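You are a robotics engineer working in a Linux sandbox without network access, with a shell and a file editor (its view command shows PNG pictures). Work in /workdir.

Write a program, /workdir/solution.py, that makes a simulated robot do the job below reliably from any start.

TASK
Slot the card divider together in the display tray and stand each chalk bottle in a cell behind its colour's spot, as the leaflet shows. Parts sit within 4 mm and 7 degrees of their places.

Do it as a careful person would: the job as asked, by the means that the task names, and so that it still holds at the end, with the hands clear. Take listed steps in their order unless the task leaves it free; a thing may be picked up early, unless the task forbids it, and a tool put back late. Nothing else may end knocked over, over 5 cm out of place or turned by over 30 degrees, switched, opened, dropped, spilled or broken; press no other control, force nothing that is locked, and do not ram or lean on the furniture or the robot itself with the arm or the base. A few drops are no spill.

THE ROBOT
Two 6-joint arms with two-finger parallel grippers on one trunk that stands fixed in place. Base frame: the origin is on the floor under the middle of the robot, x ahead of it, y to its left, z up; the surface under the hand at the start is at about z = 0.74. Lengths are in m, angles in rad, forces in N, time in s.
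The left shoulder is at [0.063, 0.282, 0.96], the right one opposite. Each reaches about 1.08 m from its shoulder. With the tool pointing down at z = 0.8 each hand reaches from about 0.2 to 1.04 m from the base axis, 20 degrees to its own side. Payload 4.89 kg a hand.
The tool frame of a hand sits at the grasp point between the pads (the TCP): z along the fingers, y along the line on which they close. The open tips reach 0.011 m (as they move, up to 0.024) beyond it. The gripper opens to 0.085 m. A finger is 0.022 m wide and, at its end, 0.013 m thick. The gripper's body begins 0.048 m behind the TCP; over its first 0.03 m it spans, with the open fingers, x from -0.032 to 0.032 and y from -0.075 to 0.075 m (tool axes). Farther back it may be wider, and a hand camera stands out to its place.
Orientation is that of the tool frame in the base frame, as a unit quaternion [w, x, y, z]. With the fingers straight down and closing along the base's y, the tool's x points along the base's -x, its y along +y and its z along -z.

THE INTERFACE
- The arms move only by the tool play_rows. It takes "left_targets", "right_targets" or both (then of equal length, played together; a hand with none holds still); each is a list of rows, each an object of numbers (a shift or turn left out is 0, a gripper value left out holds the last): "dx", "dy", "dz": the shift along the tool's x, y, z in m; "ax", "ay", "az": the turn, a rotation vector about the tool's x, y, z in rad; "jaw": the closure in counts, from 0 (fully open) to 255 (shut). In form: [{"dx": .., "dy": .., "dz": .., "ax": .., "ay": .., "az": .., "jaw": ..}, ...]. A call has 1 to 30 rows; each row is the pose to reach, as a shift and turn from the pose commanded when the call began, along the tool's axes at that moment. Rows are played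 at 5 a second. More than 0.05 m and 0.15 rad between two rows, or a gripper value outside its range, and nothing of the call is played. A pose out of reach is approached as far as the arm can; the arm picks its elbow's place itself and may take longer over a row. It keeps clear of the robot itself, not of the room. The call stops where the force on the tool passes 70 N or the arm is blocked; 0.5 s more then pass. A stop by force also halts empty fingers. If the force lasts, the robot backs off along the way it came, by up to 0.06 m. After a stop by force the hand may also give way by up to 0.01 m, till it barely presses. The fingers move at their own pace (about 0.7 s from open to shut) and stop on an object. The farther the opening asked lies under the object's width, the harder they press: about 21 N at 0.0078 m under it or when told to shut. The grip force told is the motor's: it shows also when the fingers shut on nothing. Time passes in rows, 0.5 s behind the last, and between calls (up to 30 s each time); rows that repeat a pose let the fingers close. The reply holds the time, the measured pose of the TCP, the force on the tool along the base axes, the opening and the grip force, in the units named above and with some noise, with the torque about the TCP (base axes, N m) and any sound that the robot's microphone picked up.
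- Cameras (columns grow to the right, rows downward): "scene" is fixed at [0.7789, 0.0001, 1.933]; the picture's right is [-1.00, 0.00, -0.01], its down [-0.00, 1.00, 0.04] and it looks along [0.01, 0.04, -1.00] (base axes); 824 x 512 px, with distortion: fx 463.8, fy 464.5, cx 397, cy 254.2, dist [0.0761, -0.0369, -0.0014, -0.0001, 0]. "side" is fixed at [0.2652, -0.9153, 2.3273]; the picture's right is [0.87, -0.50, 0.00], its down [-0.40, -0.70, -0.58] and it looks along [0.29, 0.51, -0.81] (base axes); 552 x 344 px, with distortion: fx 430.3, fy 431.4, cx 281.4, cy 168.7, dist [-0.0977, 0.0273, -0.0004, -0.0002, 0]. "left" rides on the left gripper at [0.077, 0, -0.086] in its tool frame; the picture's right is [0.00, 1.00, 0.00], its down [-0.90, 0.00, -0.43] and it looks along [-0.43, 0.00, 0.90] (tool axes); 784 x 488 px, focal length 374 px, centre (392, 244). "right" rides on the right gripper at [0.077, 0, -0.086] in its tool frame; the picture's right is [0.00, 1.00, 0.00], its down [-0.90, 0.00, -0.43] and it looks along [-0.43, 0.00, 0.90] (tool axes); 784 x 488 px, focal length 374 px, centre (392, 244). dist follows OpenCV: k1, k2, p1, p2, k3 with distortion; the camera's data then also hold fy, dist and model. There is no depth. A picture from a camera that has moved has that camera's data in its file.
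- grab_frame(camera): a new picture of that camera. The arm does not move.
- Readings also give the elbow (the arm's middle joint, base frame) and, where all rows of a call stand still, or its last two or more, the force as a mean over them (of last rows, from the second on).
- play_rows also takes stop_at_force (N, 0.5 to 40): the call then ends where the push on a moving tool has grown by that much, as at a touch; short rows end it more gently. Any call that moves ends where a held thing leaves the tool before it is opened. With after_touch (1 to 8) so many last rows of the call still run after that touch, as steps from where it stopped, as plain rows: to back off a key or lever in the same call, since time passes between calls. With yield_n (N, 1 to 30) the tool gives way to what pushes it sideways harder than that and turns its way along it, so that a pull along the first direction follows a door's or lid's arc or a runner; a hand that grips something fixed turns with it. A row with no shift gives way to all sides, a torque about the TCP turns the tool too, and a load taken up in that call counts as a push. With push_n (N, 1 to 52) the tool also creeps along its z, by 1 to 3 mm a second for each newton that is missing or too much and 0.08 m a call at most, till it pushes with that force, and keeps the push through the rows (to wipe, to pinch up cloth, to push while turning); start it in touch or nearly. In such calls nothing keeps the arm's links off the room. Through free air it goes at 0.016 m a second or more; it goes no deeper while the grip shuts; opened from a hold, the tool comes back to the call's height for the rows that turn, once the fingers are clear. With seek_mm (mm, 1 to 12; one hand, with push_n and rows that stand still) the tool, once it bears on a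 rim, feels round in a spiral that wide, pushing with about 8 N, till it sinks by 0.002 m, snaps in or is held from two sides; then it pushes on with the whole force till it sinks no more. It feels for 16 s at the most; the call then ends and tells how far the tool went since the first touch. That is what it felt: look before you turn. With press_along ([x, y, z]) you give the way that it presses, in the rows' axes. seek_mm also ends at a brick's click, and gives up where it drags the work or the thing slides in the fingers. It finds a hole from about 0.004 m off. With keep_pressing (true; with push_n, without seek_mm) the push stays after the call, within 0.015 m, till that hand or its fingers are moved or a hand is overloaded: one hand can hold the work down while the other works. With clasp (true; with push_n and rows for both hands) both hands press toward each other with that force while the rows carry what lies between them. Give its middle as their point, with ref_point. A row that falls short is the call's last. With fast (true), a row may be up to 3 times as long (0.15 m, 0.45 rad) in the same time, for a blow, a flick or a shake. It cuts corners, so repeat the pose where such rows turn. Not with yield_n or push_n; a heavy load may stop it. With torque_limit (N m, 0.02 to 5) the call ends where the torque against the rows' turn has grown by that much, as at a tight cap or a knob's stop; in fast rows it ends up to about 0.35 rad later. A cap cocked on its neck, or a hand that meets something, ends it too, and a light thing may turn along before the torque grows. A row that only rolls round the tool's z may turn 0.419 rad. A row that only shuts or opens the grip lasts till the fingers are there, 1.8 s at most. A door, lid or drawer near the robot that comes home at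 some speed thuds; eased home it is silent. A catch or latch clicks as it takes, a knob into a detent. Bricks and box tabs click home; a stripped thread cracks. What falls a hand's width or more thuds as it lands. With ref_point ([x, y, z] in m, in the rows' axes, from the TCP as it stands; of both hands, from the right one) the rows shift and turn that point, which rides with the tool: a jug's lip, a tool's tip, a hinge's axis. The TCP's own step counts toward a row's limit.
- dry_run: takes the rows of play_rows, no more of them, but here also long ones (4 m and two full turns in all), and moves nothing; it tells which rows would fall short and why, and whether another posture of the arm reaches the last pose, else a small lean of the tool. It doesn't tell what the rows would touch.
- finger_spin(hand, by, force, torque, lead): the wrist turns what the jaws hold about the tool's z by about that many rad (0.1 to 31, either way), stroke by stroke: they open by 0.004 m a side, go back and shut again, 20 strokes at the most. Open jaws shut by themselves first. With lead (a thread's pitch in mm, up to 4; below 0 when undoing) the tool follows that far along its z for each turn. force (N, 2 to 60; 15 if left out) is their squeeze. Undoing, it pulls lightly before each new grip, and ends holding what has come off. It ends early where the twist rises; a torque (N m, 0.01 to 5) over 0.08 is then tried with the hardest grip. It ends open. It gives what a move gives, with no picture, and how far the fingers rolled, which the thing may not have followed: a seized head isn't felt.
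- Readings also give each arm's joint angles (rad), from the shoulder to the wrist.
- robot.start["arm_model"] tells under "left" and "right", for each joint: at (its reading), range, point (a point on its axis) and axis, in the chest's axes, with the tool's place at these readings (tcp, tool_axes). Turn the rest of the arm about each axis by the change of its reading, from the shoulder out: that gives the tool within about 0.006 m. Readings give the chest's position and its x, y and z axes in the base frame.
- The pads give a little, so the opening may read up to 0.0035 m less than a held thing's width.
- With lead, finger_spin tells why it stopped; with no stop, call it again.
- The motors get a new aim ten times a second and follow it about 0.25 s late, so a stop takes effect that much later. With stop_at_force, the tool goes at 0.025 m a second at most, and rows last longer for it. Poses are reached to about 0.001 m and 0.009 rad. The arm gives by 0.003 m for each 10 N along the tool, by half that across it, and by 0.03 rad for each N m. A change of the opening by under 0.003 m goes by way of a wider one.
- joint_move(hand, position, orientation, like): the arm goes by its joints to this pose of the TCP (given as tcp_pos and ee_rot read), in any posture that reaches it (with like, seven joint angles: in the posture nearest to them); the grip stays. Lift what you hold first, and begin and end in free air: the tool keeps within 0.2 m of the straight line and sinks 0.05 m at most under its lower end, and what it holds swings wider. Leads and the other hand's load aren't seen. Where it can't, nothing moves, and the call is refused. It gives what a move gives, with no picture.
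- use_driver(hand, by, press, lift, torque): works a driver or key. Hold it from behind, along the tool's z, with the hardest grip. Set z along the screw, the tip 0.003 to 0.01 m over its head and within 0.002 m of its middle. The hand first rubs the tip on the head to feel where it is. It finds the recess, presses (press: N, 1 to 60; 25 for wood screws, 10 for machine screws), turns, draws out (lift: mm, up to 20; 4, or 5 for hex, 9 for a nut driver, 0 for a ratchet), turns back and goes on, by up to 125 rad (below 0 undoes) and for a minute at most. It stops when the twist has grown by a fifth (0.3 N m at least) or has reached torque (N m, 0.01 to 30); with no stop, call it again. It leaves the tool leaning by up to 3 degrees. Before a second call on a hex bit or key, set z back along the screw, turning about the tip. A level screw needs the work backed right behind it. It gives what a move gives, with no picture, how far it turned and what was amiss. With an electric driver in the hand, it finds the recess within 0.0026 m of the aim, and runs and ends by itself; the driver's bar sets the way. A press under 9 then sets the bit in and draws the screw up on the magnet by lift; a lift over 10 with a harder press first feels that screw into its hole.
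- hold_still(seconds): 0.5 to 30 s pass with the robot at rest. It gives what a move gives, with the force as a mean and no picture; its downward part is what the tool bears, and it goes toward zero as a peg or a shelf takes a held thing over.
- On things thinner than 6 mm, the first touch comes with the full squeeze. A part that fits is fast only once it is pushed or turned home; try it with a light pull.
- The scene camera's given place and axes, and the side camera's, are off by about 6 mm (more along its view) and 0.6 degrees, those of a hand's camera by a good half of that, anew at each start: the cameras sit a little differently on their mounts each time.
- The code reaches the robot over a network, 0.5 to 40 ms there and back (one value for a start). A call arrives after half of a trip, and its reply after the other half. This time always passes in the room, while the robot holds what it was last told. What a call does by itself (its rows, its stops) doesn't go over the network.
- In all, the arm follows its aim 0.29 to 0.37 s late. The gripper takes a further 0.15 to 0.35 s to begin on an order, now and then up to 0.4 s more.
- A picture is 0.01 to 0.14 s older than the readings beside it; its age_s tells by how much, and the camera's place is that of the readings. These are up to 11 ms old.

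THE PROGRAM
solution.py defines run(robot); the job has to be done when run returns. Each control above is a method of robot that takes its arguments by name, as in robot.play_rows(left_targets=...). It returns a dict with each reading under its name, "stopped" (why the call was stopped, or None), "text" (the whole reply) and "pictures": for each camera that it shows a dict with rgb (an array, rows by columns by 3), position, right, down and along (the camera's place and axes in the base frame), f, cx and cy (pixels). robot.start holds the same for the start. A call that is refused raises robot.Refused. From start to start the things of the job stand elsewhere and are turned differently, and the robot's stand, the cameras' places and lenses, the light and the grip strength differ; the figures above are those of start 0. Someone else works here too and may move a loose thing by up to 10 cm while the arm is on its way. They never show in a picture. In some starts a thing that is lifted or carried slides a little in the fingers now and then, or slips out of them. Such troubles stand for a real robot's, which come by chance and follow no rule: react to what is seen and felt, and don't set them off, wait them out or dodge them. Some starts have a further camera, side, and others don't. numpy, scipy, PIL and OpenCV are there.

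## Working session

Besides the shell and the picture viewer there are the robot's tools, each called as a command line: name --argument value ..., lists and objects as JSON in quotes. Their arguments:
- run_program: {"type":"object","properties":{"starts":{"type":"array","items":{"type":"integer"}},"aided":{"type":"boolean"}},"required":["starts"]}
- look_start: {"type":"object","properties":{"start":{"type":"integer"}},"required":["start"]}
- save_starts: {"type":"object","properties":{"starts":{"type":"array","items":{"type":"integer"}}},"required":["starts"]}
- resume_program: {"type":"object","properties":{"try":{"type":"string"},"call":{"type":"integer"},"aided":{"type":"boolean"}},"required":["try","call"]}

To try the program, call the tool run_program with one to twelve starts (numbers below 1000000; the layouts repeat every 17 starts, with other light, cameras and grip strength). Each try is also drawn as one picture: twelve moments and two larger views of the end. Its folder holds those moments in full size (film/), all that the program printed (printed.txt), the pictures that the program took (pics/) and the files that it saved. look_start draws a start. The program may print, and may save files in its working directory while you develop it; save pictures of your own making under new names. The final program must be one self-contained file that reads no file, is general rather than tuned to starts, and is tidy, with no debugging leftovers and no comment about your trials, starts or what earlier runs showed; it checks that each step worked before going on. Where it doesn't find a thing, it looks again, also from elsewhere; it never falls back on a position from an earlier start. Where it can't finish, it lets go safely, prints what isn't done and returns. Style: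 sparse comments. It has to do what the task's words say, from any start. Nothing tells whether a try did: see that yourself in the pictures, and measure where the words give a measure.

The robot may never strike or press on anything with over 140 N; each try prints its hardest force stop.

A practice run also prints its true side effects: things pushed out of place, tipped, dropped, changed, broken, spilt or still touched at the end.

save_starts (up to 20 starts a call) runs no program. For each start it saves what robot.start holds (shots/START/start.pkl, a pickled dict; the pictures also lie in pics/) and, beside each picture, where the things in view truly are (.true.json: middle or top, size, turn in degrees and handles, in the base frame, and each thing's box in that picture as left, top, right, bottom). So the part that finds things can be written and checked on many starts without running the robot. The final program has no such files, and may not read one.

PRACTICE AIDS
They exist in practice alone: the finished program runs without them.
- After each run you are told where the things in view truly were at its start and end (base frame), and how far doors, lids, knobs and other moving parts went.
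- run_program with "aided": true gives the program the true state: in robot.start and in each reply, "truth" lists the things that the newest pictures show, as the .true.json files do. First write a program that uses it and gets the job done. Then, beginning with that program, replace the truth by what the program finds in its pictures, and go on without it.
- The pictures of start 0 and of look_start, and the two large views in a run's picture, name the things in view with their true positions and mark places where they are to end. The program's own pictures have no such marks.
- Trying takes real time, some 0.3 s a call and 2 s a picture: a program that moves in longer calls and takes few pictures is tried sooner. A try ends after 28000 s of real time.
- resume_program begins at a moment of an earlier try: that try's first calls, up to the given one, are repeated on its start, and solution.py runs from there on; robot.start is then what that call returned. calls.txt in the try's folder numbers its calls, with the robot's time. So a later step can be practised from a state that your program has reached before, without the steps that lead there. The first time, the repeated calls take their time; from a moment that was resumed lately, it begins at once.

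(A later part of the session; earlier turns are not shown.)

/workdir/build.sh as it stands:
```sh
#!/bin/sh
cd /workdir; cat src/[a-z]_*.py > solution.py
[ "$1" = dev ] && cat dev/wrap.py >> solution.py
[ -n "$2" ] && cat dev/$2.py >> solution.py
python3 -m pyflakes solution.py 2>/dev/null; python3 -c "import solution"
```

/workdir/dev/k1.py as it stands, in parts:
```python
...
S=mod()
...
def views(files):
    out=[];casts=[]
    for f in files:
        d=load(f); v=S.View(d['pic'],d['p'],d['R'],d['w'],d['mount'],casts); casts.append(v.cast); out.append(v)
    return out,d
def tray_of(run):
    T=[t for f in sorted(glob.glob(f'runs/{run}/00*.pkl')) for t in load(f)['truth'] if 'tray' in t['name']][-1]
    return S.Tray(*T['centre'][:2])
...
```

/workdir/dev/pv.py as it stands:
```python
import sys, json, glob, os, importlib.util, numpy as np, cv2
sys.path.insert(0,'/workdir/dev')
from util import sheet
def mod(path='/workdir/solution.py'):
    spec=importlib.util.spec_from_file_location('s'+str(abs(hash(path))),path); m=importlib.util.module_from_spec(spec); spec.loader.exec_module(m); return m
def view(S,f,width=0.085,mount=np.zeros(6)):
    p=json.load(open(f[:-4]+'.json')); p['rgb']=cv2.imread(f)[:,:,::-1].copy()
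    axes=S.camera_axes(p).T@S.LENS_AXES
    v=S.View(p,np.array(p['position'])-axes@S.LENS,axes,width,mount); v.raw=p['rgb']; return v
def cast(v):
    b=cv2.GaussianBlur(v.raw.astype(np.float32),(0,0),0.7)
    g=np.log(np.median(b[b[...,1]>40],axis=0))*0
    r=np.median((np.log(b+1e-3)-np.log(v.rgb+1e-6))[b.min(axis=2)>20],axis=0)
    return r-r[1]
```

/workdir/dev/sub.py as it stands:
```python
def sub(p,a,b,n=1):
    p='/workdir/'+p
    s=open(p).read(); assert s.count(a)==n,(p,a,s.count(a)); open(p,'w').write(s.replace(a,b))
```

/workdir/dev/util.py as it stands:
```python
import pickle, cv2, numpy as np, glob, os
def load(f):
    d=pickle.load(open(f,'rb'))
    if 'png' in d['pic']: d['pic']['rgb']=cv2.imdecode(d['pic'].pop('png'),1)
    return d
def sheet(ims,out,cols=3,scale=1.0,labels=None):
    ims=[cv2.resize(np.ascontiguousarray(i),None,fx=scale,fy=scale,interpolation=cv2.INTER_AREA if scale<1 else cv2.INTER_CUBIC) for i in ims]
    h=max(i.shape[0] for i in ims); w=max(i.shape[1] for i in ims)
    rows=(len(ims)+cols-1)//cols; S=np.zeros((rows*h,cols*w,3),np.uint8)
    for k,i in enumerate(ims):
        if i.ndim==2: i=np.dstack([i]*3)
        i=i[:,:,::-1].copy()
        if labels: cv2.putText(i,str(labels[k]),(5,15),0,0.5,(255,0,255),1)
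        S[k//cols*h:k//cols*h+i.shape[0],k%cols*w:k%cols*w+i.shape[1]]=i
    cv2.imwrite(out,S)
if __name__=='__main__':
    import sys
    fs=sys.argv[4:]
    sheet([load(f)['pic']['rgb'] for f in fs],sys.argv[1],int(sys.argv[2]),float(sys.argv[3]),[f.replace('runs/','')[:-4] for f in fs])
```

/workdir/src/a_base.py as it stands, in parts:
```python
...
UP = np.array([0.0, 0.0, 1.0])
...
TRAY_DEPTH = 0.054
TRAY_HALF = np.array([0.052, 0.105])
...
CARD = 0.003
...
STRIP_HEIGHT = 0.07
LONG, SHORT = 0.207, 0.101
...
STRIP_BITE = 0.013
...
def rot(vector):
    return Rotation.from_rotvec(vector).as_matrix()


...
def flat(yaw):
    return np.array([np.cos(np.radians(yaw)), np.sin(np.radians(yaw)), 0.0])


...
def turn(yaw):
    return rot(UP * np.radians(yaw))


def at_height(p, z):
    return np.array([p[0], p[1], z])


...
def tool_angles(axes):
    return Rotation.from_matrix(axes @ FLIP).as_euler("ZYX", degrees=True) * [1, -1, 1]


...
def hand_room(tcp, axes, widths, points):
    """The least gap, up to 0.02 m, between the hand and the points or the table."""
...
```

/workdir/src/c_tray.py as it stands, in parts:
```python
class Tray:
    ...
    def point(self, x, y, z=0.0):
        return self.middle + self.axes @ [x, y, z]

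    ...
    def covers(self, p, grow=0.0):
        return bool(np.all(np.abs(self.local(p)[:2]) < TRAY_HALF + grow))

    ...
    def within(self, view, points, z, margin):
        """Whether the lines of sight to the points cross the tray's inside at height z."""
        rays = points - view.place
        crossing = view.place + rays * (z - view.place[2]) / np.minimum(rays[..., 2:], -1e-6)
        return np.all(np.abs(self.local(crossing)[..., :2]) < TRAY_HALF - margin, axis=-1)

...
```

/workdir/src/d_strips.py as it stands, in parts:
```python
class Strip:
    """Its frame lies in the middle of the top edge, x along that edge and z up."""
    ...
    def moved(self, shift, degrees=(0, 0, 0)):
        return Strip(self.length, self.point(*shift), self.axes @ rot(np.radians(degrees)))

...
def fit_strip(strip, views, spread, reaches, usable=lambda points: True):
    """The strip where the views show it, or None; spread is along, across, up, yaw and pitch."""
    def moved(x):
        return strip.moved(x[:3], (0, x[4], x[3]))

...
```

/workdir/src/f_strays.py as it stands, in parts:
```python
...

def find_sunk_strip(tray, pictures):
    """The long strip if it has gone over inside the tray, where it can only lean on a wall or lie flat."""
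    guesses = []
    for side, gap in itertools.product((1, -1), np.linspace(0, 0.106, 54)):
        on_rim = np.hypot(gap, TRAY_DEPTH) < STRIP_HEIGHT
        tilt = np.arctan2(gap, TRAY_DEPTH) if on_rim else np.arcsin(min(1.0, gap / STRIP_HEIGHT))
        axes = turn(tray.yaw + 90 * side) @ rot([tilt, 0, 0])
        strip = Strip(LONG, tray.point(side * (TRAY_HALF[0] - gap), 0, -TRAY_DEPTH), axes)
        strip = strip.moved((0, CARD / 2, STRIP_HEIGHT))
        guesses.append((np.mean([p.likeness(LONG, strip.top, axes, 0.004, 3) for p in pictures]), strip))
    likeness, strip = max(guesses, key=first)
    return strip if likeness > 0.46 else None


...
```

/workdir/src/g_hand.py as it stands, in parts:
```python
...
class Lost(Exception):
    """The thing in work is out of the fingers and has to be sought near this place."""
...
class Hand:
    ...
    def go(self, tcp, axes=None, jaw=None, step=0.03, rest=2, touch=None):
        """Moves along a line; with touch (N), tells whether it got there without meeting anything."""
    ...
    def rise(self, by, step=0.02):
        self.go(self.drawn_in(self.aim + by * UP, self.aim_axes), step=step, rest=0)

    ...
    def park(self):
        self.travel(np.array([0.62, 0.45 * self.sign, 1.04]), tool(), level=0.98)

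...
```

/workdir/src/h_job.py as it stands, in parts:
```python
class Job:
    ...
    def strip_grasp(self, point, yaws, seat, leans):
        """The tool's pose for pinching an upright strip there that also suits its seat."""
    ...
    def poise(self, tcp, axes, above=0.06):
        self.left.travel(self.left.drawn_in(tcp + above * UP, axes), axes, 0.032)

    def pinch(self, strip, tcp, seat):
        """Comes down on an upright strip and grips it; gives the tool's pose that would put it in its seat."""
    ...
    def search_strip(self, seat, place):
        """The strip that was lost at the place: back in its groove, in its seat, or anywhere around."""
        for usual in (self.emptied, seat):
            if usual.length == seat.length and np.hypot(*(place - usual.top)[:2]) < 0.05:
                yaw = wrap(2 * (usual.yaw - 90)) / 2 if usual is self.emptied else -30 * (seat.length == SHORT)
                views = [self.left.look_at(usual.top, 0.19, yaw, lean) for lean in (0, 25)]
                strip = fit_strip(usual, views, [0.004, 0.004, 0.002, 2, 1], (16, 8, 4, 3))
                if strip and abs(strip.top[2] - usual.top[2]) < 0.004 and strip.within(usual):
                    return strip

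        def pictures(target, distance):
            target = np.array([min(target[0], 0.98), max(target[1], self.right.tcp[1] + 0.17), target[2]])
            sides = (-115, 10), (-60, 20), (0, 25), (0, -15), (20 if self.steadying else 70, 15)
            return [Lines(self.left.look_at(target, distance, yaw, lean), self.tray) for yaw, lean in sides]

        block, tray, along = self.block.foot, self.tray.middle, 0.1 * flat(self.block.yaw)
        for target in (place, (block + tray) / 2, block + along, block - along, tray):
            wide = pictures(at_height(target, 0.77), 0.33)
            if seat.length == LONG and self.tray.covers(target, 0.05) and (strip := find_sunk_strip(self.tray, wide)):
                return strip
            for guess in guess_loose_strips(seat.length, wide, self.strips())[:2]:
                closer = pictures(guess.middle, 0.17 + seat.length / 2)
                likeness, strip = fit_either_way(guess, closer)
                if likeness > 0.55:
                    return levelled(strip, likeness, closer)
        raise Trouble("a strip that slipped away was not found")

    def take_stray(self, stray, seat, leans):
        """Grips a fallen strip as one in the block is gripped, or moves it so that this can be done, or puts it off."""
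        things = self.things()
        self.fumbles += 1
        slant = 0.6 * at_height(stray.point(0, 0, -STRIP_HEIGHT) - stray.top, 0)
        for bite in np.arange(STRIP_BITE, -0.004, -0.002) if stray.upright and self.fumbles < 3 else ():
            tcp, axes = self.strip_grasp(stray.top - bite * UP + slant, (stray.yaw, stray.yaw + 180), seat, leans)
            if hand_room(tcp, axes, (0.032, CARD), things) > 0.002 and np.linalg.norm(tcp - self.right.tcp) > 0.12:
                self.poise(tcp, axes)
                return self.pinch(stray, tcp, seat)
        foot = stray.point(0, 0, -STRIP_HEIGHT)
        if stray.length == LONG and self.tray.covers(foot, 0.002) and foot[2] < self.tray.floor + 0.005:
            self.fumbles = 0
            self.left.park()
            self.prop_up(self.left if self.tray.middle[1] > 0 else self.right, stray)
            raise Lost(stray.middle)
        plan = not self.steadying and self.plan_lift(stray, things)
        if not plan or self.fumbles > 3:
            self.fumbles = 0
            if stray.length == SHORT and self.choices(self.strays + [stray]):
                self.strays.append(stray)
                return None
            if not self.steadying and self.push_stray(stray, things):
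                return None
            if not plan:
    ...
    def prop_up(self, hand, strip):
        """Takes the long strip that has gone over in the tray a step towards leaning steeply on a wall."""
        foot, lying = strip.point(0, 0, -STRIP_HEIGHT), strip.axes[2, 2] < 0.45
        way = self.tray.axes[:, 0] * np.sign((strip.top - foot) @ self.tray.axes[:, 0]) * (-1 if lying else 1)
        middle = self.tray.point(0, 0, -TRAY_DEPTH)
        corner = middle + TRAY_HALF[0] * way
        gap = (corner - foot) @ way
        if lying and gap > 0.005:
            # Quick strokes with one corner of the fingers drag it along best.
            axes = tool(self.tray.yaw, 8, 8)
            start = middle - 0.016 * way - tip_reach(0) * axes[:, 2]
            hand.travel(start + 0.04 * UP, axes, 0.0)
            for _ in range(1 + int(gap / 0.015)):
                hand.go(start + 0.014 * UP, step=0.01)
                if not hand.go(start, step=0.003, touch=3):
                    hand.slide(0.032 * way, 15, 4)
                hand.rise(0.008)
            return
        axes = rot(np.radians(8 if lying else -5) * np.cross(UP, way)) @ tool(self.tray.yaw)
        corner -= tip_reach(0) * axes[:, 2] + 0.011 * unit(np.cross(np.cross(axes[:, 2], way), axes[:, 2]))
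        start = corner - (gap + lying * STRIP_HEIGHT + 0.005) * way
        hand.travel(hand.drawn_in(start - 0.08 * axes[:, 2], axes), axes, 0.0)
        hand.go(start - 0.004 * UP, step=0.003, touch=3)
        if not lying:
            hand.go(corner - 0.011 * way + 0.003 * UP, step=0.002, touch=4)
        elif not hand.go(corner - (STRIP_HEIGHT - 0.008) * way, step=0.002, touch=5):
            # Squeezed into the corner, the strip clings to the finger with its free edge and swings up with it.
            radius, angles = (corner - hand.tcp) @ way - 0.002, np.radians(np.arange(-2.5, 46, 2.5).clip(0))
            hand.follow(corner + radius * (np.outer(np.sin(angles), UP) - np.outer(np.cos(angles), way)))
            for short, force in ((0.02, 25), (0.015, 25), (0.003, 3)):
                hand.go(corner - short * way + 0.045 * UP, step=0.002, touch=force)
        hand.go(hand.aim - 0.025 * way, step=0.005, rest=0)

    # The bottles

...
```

View /workdir/dev/o.png

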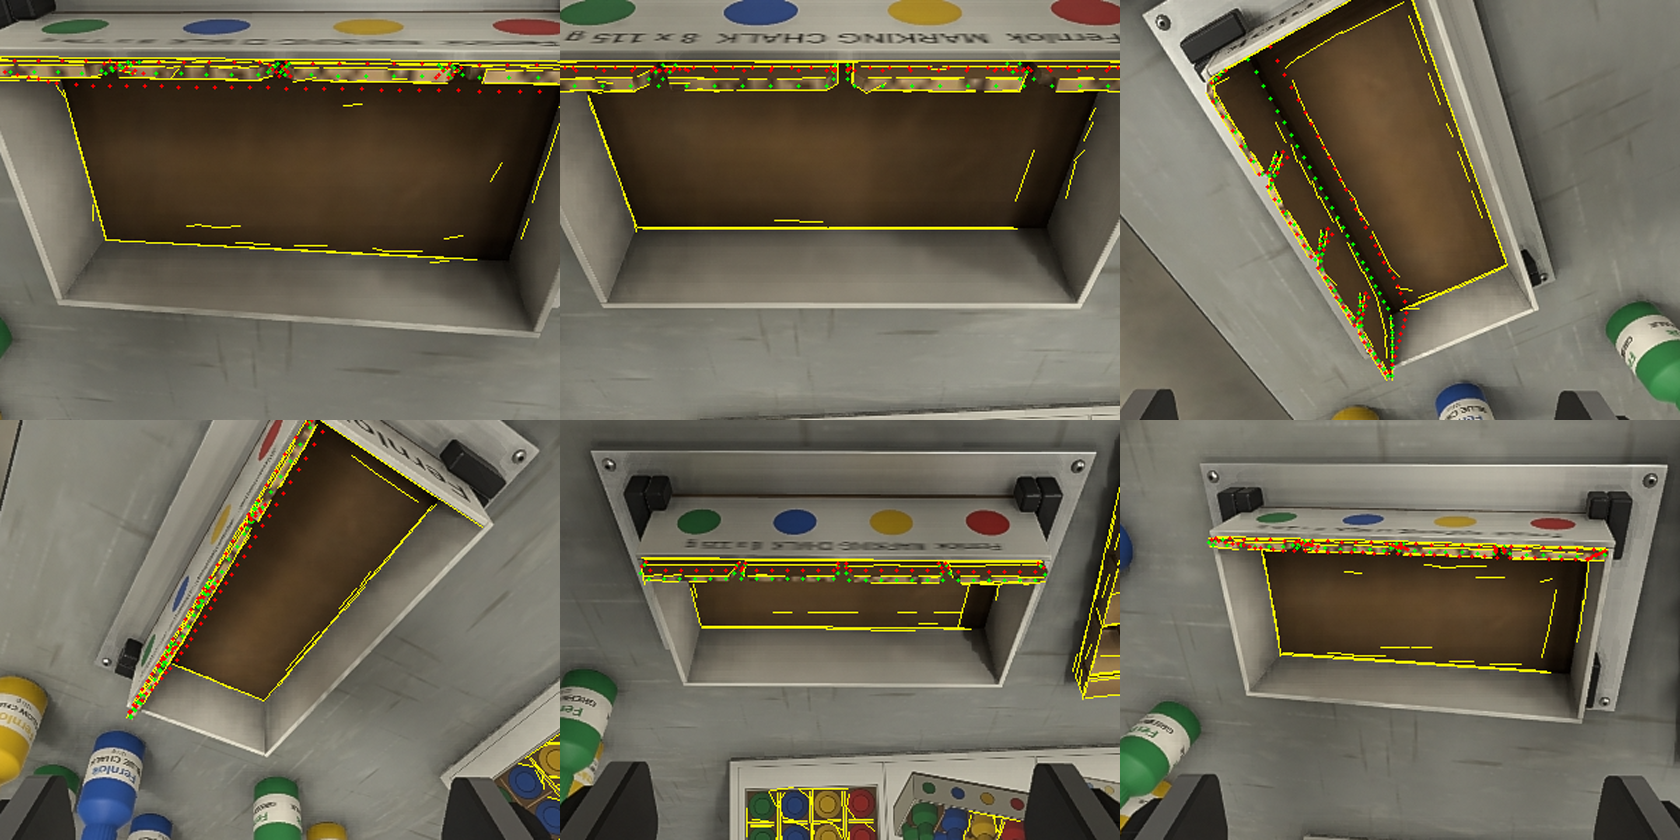

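```bash
cd /workdir; python3 - <<'E'
import sys; sys.path.insert(0,'/workdir/dev')
from sub import sub
p='src/f_strays.py'
sub(p,'''def find_sunk_strip(tray, pictures):
    """The long strip if it has gone over inside the tray, where it can only lean on a wall or lie flat."""
    guesses = []
    for side, gap in itertools.product((1, -1), np.linspace(0, 0.106, 54)):
        on_rim = np.hypot(gap, TRAY_DEPTH) < STRIP_HEIGHT
        tilt = np.arctan2(gap, TRAY_DEPTH) if on_rim else np.arcsin(min(1.0, gap / STRIP_HEIGHT))
        axes = turn(tray.yaw + 90 * side) @ rot([tilt, 0, 0])
        strip = Strip(LONG, tray.point(side * (TRAY_HALF[0] - gap), 0, -TRAY_DEPTH), axes)
        strip = strip.moved((0, CARD / 2, STRIP_HEIGHT))
        guesses.append((np.mean([p.likeness(LONG, strip.top, axes, 0.004, 3) for p in pictures]), strip))
    likeness, strip = max(guesses, key=first)
    return strip if likeness > 0.46 else None
''','''def sunk_strip(tray, side, gap):
    """The long strip gone over towards the tray's back (1) or front (-1) wall, with its foot so far from it."""
    on_rim = np.hypot(gap, TRAY_DEPTH) < STRIP_HEIGHT
    tilt = np.arctan2(gap, TRAY_DEPTH) if on_rim else np.arcsin(min(1.0, gap / STRIP_HEIGHT))
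    foot = tray.point(side * (TRAY_HALF[0] - gap), 0, -TRAY_DEPTH)
    return Strip(LONG, foot, turn(tray.yaw + 90 * side) @ rot([tilt, 0, 0])).moved((0, CARD / 2, STRIP_HEIGHT))


def find_sunk_strip(tray, pictures):
    def likeness(strip):
        return np.mean([picture.likeness(LONG, strip.top, strip.axes, 0.004, 3) for picture in pictures])

    best = max((sunk_strip(tray, side, gap) for side in (1, -1) for gap in np.linspace(0, 0.106, 54)), key=likeness)
    return best if likeness(best) > 0.46 else None
''')
p='src/h_job.py'
sub(p,'''    def take_stray(self, stray, seat, leans):
        """Grips a fallen strip as one in the block is gripped, or moves it so that this can be done, or puts it off."""
        things = self.things()
        self.fumbles += 1
        slant = 0.6 * at_height(stray.point(0, 0, -STRIP_HEIGHT) - stray.top, 0)
        for bite in np.arange(STRIP_BITE, -0.004, -0.002) if stray.upright and self.fumbles < 3 else ():
            tcp, axes = self.strip_grasp(stray.top - bite * UP + slant, (stray.yaw, stray.yaw + 180), seat, leans)
            if hand_room(tcp, axes, (0.032, CARD), things) > 0.002 and np.linalg.norm(tcp - self.right.tcp) > 0.12:
                self.poise(tcp, axes)
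                return self.pinch(stray, tcp, seat)
        foot = stray.point(0, 0, -STRIP_HEIGHT)
        if stray.length == LONG and self.tray.covers(foot, 0.002) and foot[2] < self.tray.floor + 0.005:
            self.fumbles = 0
            self.left.park()
            self.prop_up(self.left if self.tray.middle[1] > 0 else self.right, stray)
            raise Lost(stray.middle)
''','''    def plan_pinch(self, stray, seat, leans, things):
        slant = 0.6 * at_height(stray.point(0, 0, -STRIP_HEIGHT) - stray.top, 0)
        for bite in np.arange(STRIP_BITE, -0.004, -0.002) if stray.upright and self.fumbles < 3 else ():
            tcp, axes = self.strip_grasp(stray.top - bite * UP + slant, (stray.yaw, stray.yaw + 180), seat, leans)
            if hand_room(tcp, axes, (0.032, CARD), things) > 0.002 and np.linalg.norm(tcp - self.right.tcp) > 0.12:
                return tcp, axes
        return None

    def take_stray(self, stray, seat, leans):
        """Grips a fallen strip as one in the block is gripped, or moves it so that this can be done, or puts it off."""
        things, foot = self.things(), stray.point(0, 0, -STRIP_HEIGHT)
        self.fumbles += 1
        pose = self.plan_pinch(stray, seat, leans, things)
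        if not pose and stray.length == LONG and self.tray.covers(foot, 0.002) and foot[2] < self.tray.floor + 0.005:
            self.fumbles = 0
            self.left.park()
            stray = self.prop_up(self.left if self.tray.middle[1] > 0 else self.right, stray)
            self.right.park()
            pose = stray and self.plan_pinch(stray, seat, leans, things)
            if not pose:
                raise Lost(foot)
        if pose:
            self.poise(*pose)
            return self.pinch(stray, pose[0], seat)
''')
sub(p,'''        """Takes the long strip that has gone over in the tray a step towards leaning steeply on a wall."""
        foot, lying = strip.point(0, 0, -STRIP_HEIGHT), strip.axes[2, 2] < 0.45
        way = self.tray.axes[:, 0] * np.sign((strip.top - foot) @ self.tray.axes[:, 0]) * (-1 if lying else 1)
        middle = self.tray.point(0, 0, -TRAY_DEPTH)
''','''        """Takes the long strip in the tray a step towards leaning steeply on a wall; gives it if felt to lean there."""
        foot, lying = strip.point(0, 0, -STRIP_HEIGHT), strip.axes[2, 2] < 0.45
        side = np.sign((strip.top - foot) @ self.tray.axes[:, 0]) * (-1 if lying else 1)
        way, middle, felt = side * self.tray.axes[:, 0], self.tray.point(0, 0, -TRAY_DEPTH), None
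''')
sub(p,'''                hand.rise(0.008)
            return
''','''                hand.rise(0.008)
            return None
''')
sub(p,'''            hand.go(corner - 0.011 * way + 0.003 * UP, step=0.002, touch=4)
''','''            hand.go(corner - 0.011 * way + 0.003 * UP, step=0.002, touch=4)
            felt = sunk_strip(self.tray, side, (corner - hand.tcp) @ way - CARD)
''')
sub(p,'''        hand.go(hand.aim - 0.025 * way, step=0.005, rest=0)
''','''        hand.go(hand.aim - 0.025 * way, step=0.005, rest=0)
        return felt
''')
E
./build.sh dev drop5; awk 'length>120{print FILENAME": "FNR}' src/*.py
```

```text
(no output)
```

run_program --starts '[8,13,4,9,11]' --aided true

```text
start 8: the program ran to its end; ended at 550 s after 165 calls; force stops 0; side effects: none; picture: runs/057_start8/film.png
truly, at the start (base frame, m): long divider strip middle [0.919, 0.151, 0.783], turned -79.0 degrees; short divider strip middle [0.757, 0.12, 0.783], turned -79.0 degrees; short divider strip middle [0.811, 0.13, 0.783], turned -79.0 degrees; short divider strip middle [0.865, 0.141, 0.783], turned -79.0 degrees; red chalk bottle middle [0.886, -0.536, 0.795], turned 128.0 degrees; red chalk bottle middle [0.756, -0.512, 0.795], turned 19.0 degrees; yellow chalk bottle middle [0.717, -0.308, 0.795], turned -107.0 degrees; yellow chalk bottle middle [1.064, -0.362, 0.795], turned -81.0 degrees; blue chalk bottle middle [0.812, -0.33, 0.795], turned -79.0 degrees; blue chalk bottle middle [0.889, -0.444, 0.795], turned 69.0 degrees; green chalk bottle middle [0.971, -0.318, 0.795], turned -163.0 degrees; green chalk bottle middle [0.775, -0.41, 0.795], turned -69.0 degrees; grooved block middle [0.838, 0.135, 0.752], turned -79.0 degrees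; display tray middle [0.84, -0.1, 0.775], turned -90.0 degrees
truly, at the end (base frame, m): long divider strip middle [0.821, -0.099, 0.785], turned -89.0 degrees; short divider strip middle [0.757, 0.12, 0.783], turned -79.0 degrees; short divider strip middle [0.811, 0.13, 0.783], turned -79.0 degrees; short divider strip middle [0.865, 0.141, 0.783], turned -79.0 degrees; red chalk bottle middle [0.886, -0.536, 0.795], turned 128.0 degrees; red chalk bottle middle [0.756, -0.512, 0.795], turned 19.0 degrees; yellow chalk bottle middle [0.717, -0.308, 0.795], turned -107.0 degrees; yellow chalk bottle middle [1.064, -0.362, 0.795], turned -81.0 degrees; blue chalk bottle middle [0.812, -0.33, 0.795], turned -79.0 degrees; blue chalk bottle middle [0.889, -0.444, 0.795], turned 69.0 degrees; green chalk bottle middle [0.971, -0.318, 0.795], turned -163.0 degrees; green chalk bottle middle [0.775, -0.41, 0.795], turned -69.0 degrees
DROPPED [([0.821, -0.099, 0.785], -89.0, 6)]

Not finished: a strip that slipped away was not found. Still to place: 4 of the 4 strips and 8 of the 8 bottles.

start 13: the program ran to its end; ended at 495 s after 194 calls; force stops 0; side effects: none; picture: runs/057_start13/film.png
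truly, at the start (base frame, m): long divider strip middle [0.853, 0.284, 0.783], turned -91.0 degrees; short divider strip middle [0.688, 0.287, 0.783], turned -91.0 degrees; short divider strip middle [0.743, 0.286, 0.783], turned -91.0 degrees; short divider strip middle [0.798, 0.285, 0.783], turned -91.0 degrees; red chalk bottle middle [0.829, -0.468, 0.795], turned 155.0 degrees; red chalk bottle middle [0.65, -0.475, 0.795], turned 14.0 degrees; yellow chalk bottle middle [0.641, -0.237, 0.795], turned -82.0 degrees; yellow chalk bottle middle [0.893, -0.29, 0.795], turned -135.0 degrees; blue chalk bottle middle [0.733, -0.265, 0.795], turned 54.0 degrees; blue chalk bottle middle [0.757, -0.385, 0.795], turned 82.0 degrees; green chalk bottle middle [0.881, -0.193, 0.795], turned 12.0 degrees; green chalk bottle middle [0.638, -0.313, 0.795], turned -101.0 degrees; grooved block middle [0.771, 0.286, 0.752], turned -91.0 degrees; display tray middle [0.74, -0.05, 0.775], turned -90.0 degrees
truly, at the end (base frame, m): long divider strip middle [0.74, -0.051, 0.785], turned -90.0 degrees; short divider strip middle [0.741, 0.002, 0.785], turned 0.0 degrees; short divider strip middle [0.743, 0.286, 0.783], turned -91.0 degrees; short divider strip middle [0.798, 0.285, 0.783], turned -91.0 degrees; red chalk bottle middle [0.829, -0.468, 0.795], turned 155.0 degrees; red chalk bottle middle [0.65, -0.475, 0.795], turned 14.0 degrees; yellow chalk bottle middle [0.641, -0.237, 0.795], turned -82.0 degrees; yellow chalk bottle middle [0.893, -0.29, 0.795], turned -135.0 degrees; blue chalk bottle middle [0.733, -0.265, 0.795], turned 54.0 degrees; blue chalk bottle middle [0.757, -0.385, 0.795], turned 82.0 degrees; green chalk bottle middle [0.881, -0.193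, 0.795], turned 12.0 degrees; green chalk bottle middle [0.638, -0.313, 0.795], turned -101.0 degrees; grooved block middle [0.771, 0.286, 0.752], turned -91.0 degrees
DROPPED [([0.716, -0.051, 0.773], -90.0, 51)]
search prop search prop search prop search
Not finished: practice ends here. Still to place: 2 of the 4 strips and 8 of the 8 bottles.

start 4: the program ran to its end; ended at 419 s after 173 calls; force stops 0; side effects: none; picture: runs/057_start4/film.png
truly, at the start (base frame, m): long divider strip middle [0.869, 0.178, 0.783], turned -104.0 degrees; short divider strip middle [0.709, 0.219, 0.783], turned -104.0 degrees; short divider strip middle [0.762, 0.205, 0.783], turned -104.0 degrees; short divider strip middle [0.816, 0.192, 0.783], turned -104.0 degrees; red chalk bottle middle [0.827, -0.587, 0.795], turned 133.0 degrees; red chalk bottle middle [0.719, -0.582, 0.795], turned 10.0 degrees; yellow chalk bottle middle [0.658, -0.359, 0.795], turned -52.0 degrees; yellow chalk bottle middle [0.868, -0.497, 0.795], turned -105.0 degrees; blue chalk bottle middle [0.735, -0.385, 0.795], turned 75.0 degrees; blue chalk bottle middle [0.777, -0.475, 0.795], turned 90.0 degrees; green chalk bottle middle [0.923, -0.314, 0.795], turned 93.0 degrees; green chalk bottle middle [0.638, -0.446, 0.795], turned -147.0 degrees; grooved block middle [0.789, 0.198, 0.752], turned -104.0 degrees; display tray middle [0.74, -0.15, 0.775], turned -90.0 degrees
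truly, at the end (base frame, m): long divider strip middle [0.74, -0.15, 0.785], turned -90.0 degrees; short divider strip middle [0.74, -0.096, 0.785], turned 0.0 degrees; short divider strip middle [0.762, 0.205, 0.783], turned -104.0 degrees; short divider strip middle [0.816, 0.192, 0.783], turned -104.0 degrees; red chalk bottle middle [0.827, -0.587, 0.795], turned 133.0 degrees; red chalk bottle middle [0.719, -0.582, 0.795], turned 10.0 degrees; yellow chalk bottle middle [0.658, -0.359, 0.795], turned -52.0 degrees; yellow chalk bottle middle [0.868, -0.497, 0.795], turned -105.0 degrees; blue chalk bottle middle [0.735, -0.385, 0.795], turned 75.0 degrees; blue chalk bottle middle [0.777, -0.475, 0.795], turned 90.0 degrees; green chalk bottle middle [0.923, -0.314, 0.795], turned 93.0 degrees; green chalk bottle middle [0.638, -0.446, 0.795], turned -147.0 degrees; grooved block middle [0.789, 0.198, 0.752], turned -104.0 degrees; display tray middle [0.74, -0.15, 0.775], turned -90.0 degrees
DROPPED [([0.755, -0.15, 0.751], -90.0, 90)]
search prop search prop search
Not finished: practice ends here. Still to place: 2 of the 4 strips and 8 of the 8 bottles.

start 9: the program ran to its end; ended at 402 s after 173 calls; force stops 0; side effects: none; picture: runs/057_start9/film.png
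truly, at the start (base frame, m): long divider strip middle [0.995, 0.373, 0.783], turned -110.0 degrees; short divider strip middle [0.84, 0.428, 0.783], turned -110.0 degrees; short divider strip middle [0.892, 0.409, 0.783], turned -110.0 degrees; short divider strip middle [0.943, 0.391, 0.783], turned -110.0 degrees; red chalk bottle middle [0.883, -0.351, 0.795], turned -11.0 degrees; red chalk bottle middle [0.721, -0.35, 0.795], turned 21.0 degrees; yellow chalk bottle middle [0.759, -0.128, 0.795], turned -105.0 degrees; yellow chalk bottle middle [0.964, -0.28, 0.795], turned -116.0 degrees; blue chalk bottle middle [0.838, -0.15, 0.795], turned 37.0 degrees; blue chalk bottle middle [0.856, -0.26, 0.795], turned 111.0 degrees; green chalk bottle middle [0.988, -0.117, 0.795], turned -146.0 degrees; green chalk bottle middle [0.746, -0.267, 0.795], turned -78.0 degrees; display tray middle [0.84, 0.05, 0.775], turned -90.0 degrees
truly, at the end (base frame, m): long divider strip middle [0.841, 0.049, 0.785], turned 90.0 degrees; short divider strip middle [0.841, 0.102, 0.785], turned 0.0 degrees; short divider strip middle [0.894, 0.409, 0.783], turned -110.0 degrees; short divider strip middle [0.946, 0.39, 0.783], turned -110.0 degrees; red chalk bottle middle [0.883, -0.351, 0.795], turned -11.0 degrees; red chalk bottle middle [0.721, -0.35, 0.795], turned 21.0 degrees; yellow chalk bottle middle [0.759, -0.128, 0.795], turned -105.0 degrees; yellow chalk bottle middle [0.964, -0.28, 0.795], turned -116.0 degrees; blue chalk bottle middle [0.838, -0.15, 0.795], turned 37.0 degrees; blue chalk bottle middle [0.856, -0.26, 0.795], turned 111.0 degrees; green chalk bottle middle [0.988, -0.117, 0.795], turned -146.0 degrees; green chalk bottle middle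 [0.746, -0.267, 0.795], turned -78.0 degrees; grooved block middle [0.92, 0.4, 0.752], turned -110.0 degrees
DROPPED [([0.854, 0.049, 0.751], 89.0, 90)]
search prop search prop search
Not finished: practice ends here. Still to place: 2 of the 4 strips and 8 of the 8 bottles.

start 11: the program ran to its end; ended at 449 s after 180 calls; force stops 0; side effects: none; picture: runs/057_start11/film.png
truly, at the start (base frame, m): long divider strip middle [0.959, 0.239, 0.783], turned -65.0 degrees; short divider strip middle [0.81, 0.17, 0.783], turned -65.0 degrees; short divider strip middle [0.859, 0.193, 0.783], turned -65.0 degrees; short divider strip middle [0.909, 0.216, 0.783], turned -65.0 degrees; red chalk bottle middle [0.878, -0.489, 0.795], turned 140.0 degrees; red chalk bottle middle [0.789, -0.539, 0.795], turned 6.0 degrees; yellow chalk bottle middle [0.676, -0.282, 0.795], turned -118.0 degrees; yellow chalk bottle middle [0.867, -0.411, 0.795], turned 75.0 degrees; blue chalk bottle middle [0.766, -0.315, 0.795], turned 32.0 degrees; blue chalk bottle middle [0.786, -0.443, 0.795], turned 105.0 degrees; green chalk bottle middle [0.948, -0.328, 0.795], turned -166.0 degrees; green chalk bottle middle [0.703, -0.409, 0.795], turned -37.0 degrees; display tray middle [0.79, -0.1, 0.775], turned -90.0 degrees; grooved block middle [0.884, 0.204, 0.752], turned -65.0 degrees
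truly, at the end (base frame, m): long divider strip middle [0.79, -0.1, 0.785], turned -90.0 degrees; short divider strip middle [0.79, -0.047, 0.785], turned 0.0 degrees; short divider strip middle [0.859, 0.193, 0.783], turned -65.0 degrees; short divider strip middle [0.909, 0.216, 0.783], turned -65.0 degrees; red chalk bottle middle [0.878, -0.489, 0.795], turned 140.0 degrees; red chalk bottle middle [0.789, -0.539, 0.795], turned 6.0 degrees; yellow chalk bottle middle [0.676, -0.282, 0.795], turned -118.0 degrees; yellow chalk bottle middle [0.867, -0.411, 0.795], turned 75.0 degrees; blue chalk bottle middle [0.766, -0.315, 0.795], turned 32.0 degrees; blue chalk bottle middle [0.786, -0.443, 0.795], turned 105.0 degrees; green chalk bottle middle [0.948, -0.328, 0.795], turned -166.0 degrees; green chalk bottle middle [0.703, -0.409, 0.795], turned -37.0 degrees
DROPPED [([0.806, -0.1, 0.751], -90.0, 90)]
search prop search prop search prop
Not finished: practice ends here. Still to place: 2 of the 4 strips and 8 of the 8 bottles.
```

```bash
cd /workdir; ./build.sh; cat > dev/k8.py <<'E'
import sys,glob,time; sys.path.insert(0,'/workdir/dev')
from k1 import *
for run in sorted(glob.glob('runs/05[0167]_*')+glob.glob('runs/04[3-9]_*')):
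    run=run[5:]
    F=sorted(glob.glob(f'runs/{run}/*.pkl'))
    if not F or not any('measure_tray' in f for f in F): continue
    try: tray=tray_of(run)
    except Exception: continue
    seat=S.Strip(S.LONG,tray.point(0,0,0.016),S.turn(tray.yaw-90))
    seen=set()
    for a,b in zip(F,F[1:]):
        if 'search_strip' not in a or 'search_strip' not in b: continue
        da,db=[__import__('pickle').load(open(f,'rb')) for f in (a,b)]
        A,B=S.tool_angles(da['R']),S.tool_angles(db['R'])
        if abs(A[0])+abs(B[0])<6 and abs(B[1]-25)<8 and A[1]<14 and np.linalg.norm(da['p'][:2]-tray.middle[:2])<0.1:
            t=[t for t in db['truth'] if 'long' in t['name']]
            key=(round(t[0]['centre'][0]-tray.middle[0],3),t[0]['tilt']) if t else None
            if key in seen: continue
            seen.add(key)
            V,d=views([a,b]); out=[]; t0=time.time()
            for aside in (0,1,-1,2,-2,3,-3,4,-4):
                g=seat.moved((0,0.012*aside,0))
                s=S.fit_strip(g,V,[0.004,0.004,0.002,2,1],(16,8,4,3))
                if s and abs(s.top[2]-seat.top[2])<0.004 and s.within(g): out.append((aside,np.round((s.top-seat.top)*1000,1).tolist(),round(s.yaw)))
            print(run,a.split('/')[-1][:3],'true',key,out,round(time.time()-t0,1))
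E
python3 dev/k8.py
```

```text
045_start11 016 true (np.float64(-0.034), 34) [] 0.6
045_start11 028 true (np.float64(-0.036), 32) [] 0.6
045_start2 016 true (np.float64(-0.042), 21) [] 0.8
045_start5 016 true (np.float64(-0.003), 18) [(2, [23.1, 11.3, -3.4], -90)] 0.5
045_start7 016 true (np.float64(-0.015), 90) [] 0.5
046_start11 016 true (np.float64(0.007), 90) [] 0.7
046_start2 016 true (np.float64(-0.04), 24) [] 0.6
046_start7 018 true (np.float64(-0.016), 90) [] 0.7
051_start11 016 true (np.float64(0.014), 90) [] 0.7
051_start11 023 true (np.float64(-0.018), 90) [] 0.6
051_start11 030 true (np.float64(-0.012), 90) [] 0.6
051_start11 044 true (np.float64(-0.013), 90) [] 0.6
051_start11 051 true (np.float64(-0.048), 10) [(-4, [-53.9, -1.5, -1.4], -90)] 0.6
051_start13 016 true (np.float64(-0.015), 90) [] 0.6
051_start13 023 true (np.float64(0.017), 90) [] 0.6
051_start13 030 true (np.float64(0.048), 8) [(4, [54.2, -2.0, -1.1], -90)] 0.5
051_start16 016 true (np.float64(-0.015), 90) [] 0.6
051_start16 023 true (np.float64(0.018), 90) [] 0.7
051_start16 030 true (np.float64(0.048), 10) [(4, [53.8, 2.0, -1.0], -90)] 0.7
051_start3 016 true (np.float64(-0.04), 25) [] 0.7
051_start3 023 true (np.float64(-0.048), 8) [(-4, [-53.3, 0.3, -1.5], -90)] 0.5
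051_start7 016 true (np.float64(-0.015), 90) [] 0.5
051_start7 023 true (np.float64(0.018), 90) [] 0.6
051_start7 030 true (np.float64(0.048), 8) [(4, [53.4, 1.8, 0.2], -90)] 0.6
056_start13 016 true (np.float64(-0.025), 48) [(-4, [-49.3, 0.1, -0.7], -90)] 0.7
056_start13 023 true (np.float64(-0.033), 35) [] 0.6
056_start13 030 true (np.float64(-0.048), 10) [(-4, [-54.0, -3.0, -0.9], -90)] 0.6
056_start4 016 true (np.float64(0.016), 90) [] 0.6
056_start4 023 true (np.float64(-0.018), 90) [] 0.7
056_start4 030 true (np.float64(-0.049), 7) [(-4, [-53.1, 0.4, -1.0], -90)] 0.6
056_start7 016 true (np.float64(0.016), 0) [(1, [15.8, 0.0, 0.2], -90)] 0.6
057_start11 016 true (np.float64(0.016), 90) [] 0.6
057_start11 023 true (np.float64(-0.018), 90) [] 0.6
057_start13 016 true (np.float64(-0.024), 51) [(-4, [-49.6, 0.0, 0.0], -90)] 0.6
057_start13 023 true (np.float64(-0.014), 90) [] 0.6
057_start13 030 true (np.float64(0.017), 90) [] 0.6
057_start4 016 true (np.float64(0.015), 90) [] 0.6
057_start4 023 true (np.float64(-0.018), 90) [] 0.6
057_start9 016 true (np.float64(0.014), 90) [] 0.7
057_start9 023 true (np.float64(-0.017), 90) [] 0.7
```

```bash
cd /workdir; sed -i 's/if abs(A\[0\])+abs(B\[0\])<6 and abs(B\[1\]-25)<8 and A\[1\]<14 and/if abs(A[0])+abs(B[0])<16 and B[1]>20 and A[1]<B[1] and/; s/glob.glob(.runs\/05\[0167\]_\*.)+glob.glob(.runs\/04\[3-9\]_\*.)/glob.glob("runs\/05[167]_start8")/' dev/k8.py; python3 dev/k8.py; ls runs/057_start8/*.pkl | sed -n 14,20p;  python3 dev/util.py dev/o.png 3 0.7 $(ls runs/057_start8/*search_strip.pkl | head -6)
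```

```text
051_start8 016 true (np.float64(0.015), 90) [] 0.6
051_start8 023 true (np.float64(-0.018), 90) [] 0.5
051_start8 030 true (np.float64(-0.012), 90) [] 0.6
051_start8 037 true (np.float64(-0.048), 8) [(-4, [-53.9, -2.9, 0.5], -90)] 0.6
056_start8 016 true (np.float64(0.014), 90) [] 0.6
056_start8 023 true (np.float64(-0.018), 90) [] 0.5
056_start8 030 true (np.float64(-0.048), 8) [(-4, [-52.7, -0.0, -1.2], -90)] 0.6
056_start8 093 true (np.float64(-0.047), 8) [(-4, [-51.6, 0.2, -2.1], -90)] 0.6
057_start8 016 true (np.float64(-0.019), 6) [(-1, [-14.9, 3.2, -0.2], -89)] 0.5
runs/057_start8/014_left_take_strip.pkl
runs/057_start8/015_left_feel_down.pkl
runs/057_start8/016_left_search_strip.pkl
runs/057_start8/017_left_search_strip.pkl
runs/057_start8/018_left_search_strip.pkl
runs/057_start8/019_left_search_strip.pkl
runs/057_start8/020_left_search_strip.pkl
```

View /workdir/dev/o.png

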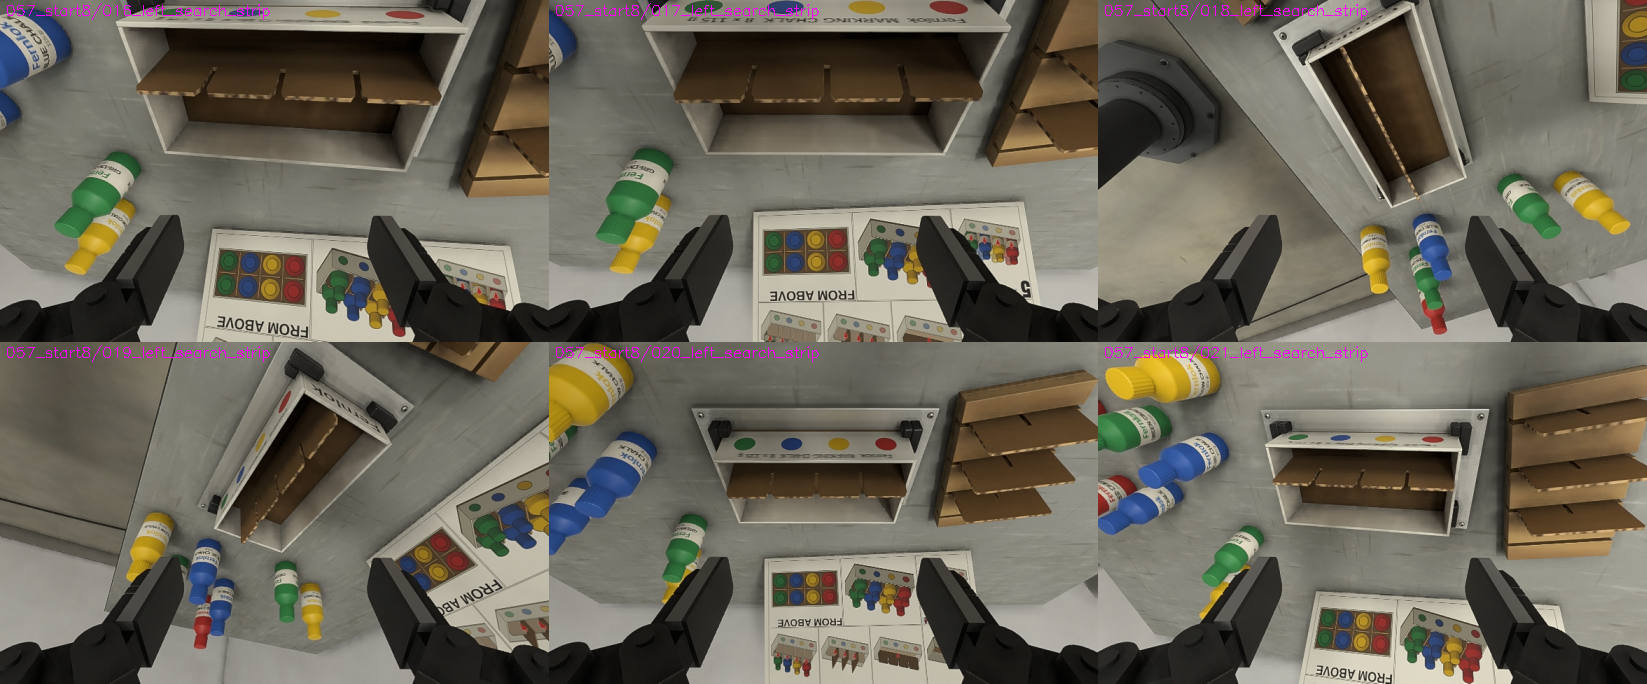

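```bash
cd /workdir; python3 - <<'E'
import sys; sys.path.insert(0,'/workdir/dev')
from sub import sub
p='src/h_job.py'
sub(p,'''                strip = fit_strip(usual, views, [0.004, 0.004, 0.002, 2, 1], (16, 8, 4, 3))
                if strip and abs(strip.top[2] - usual.top[2]) < 0.004 and strip.within(usual):
                    return strip
''','''                for aside in (0, 1, -1, 2, -2, 3, -3) if usual is seat and seat.length == LONG else (0,):
                    guess = usual.moved((0, 0.012 * aside, 0))
                    strip = fit_strip(guess, views, [0.004, 0.004, 0.002, 2, 1], (16, 8, 4, 3))
                    if strip and abs(strip.top[2] - guess.top[2]) < 0.004 and strip.within(guess):
                        return strip
''')
sub(p,"raise Lost(foot)","raise Lost(self.tray.middle)")
E
./build.sh dev drop5; awk 'length>120{print FILENAME": "FNR}' src/*.py
```

```text
(no output)
```

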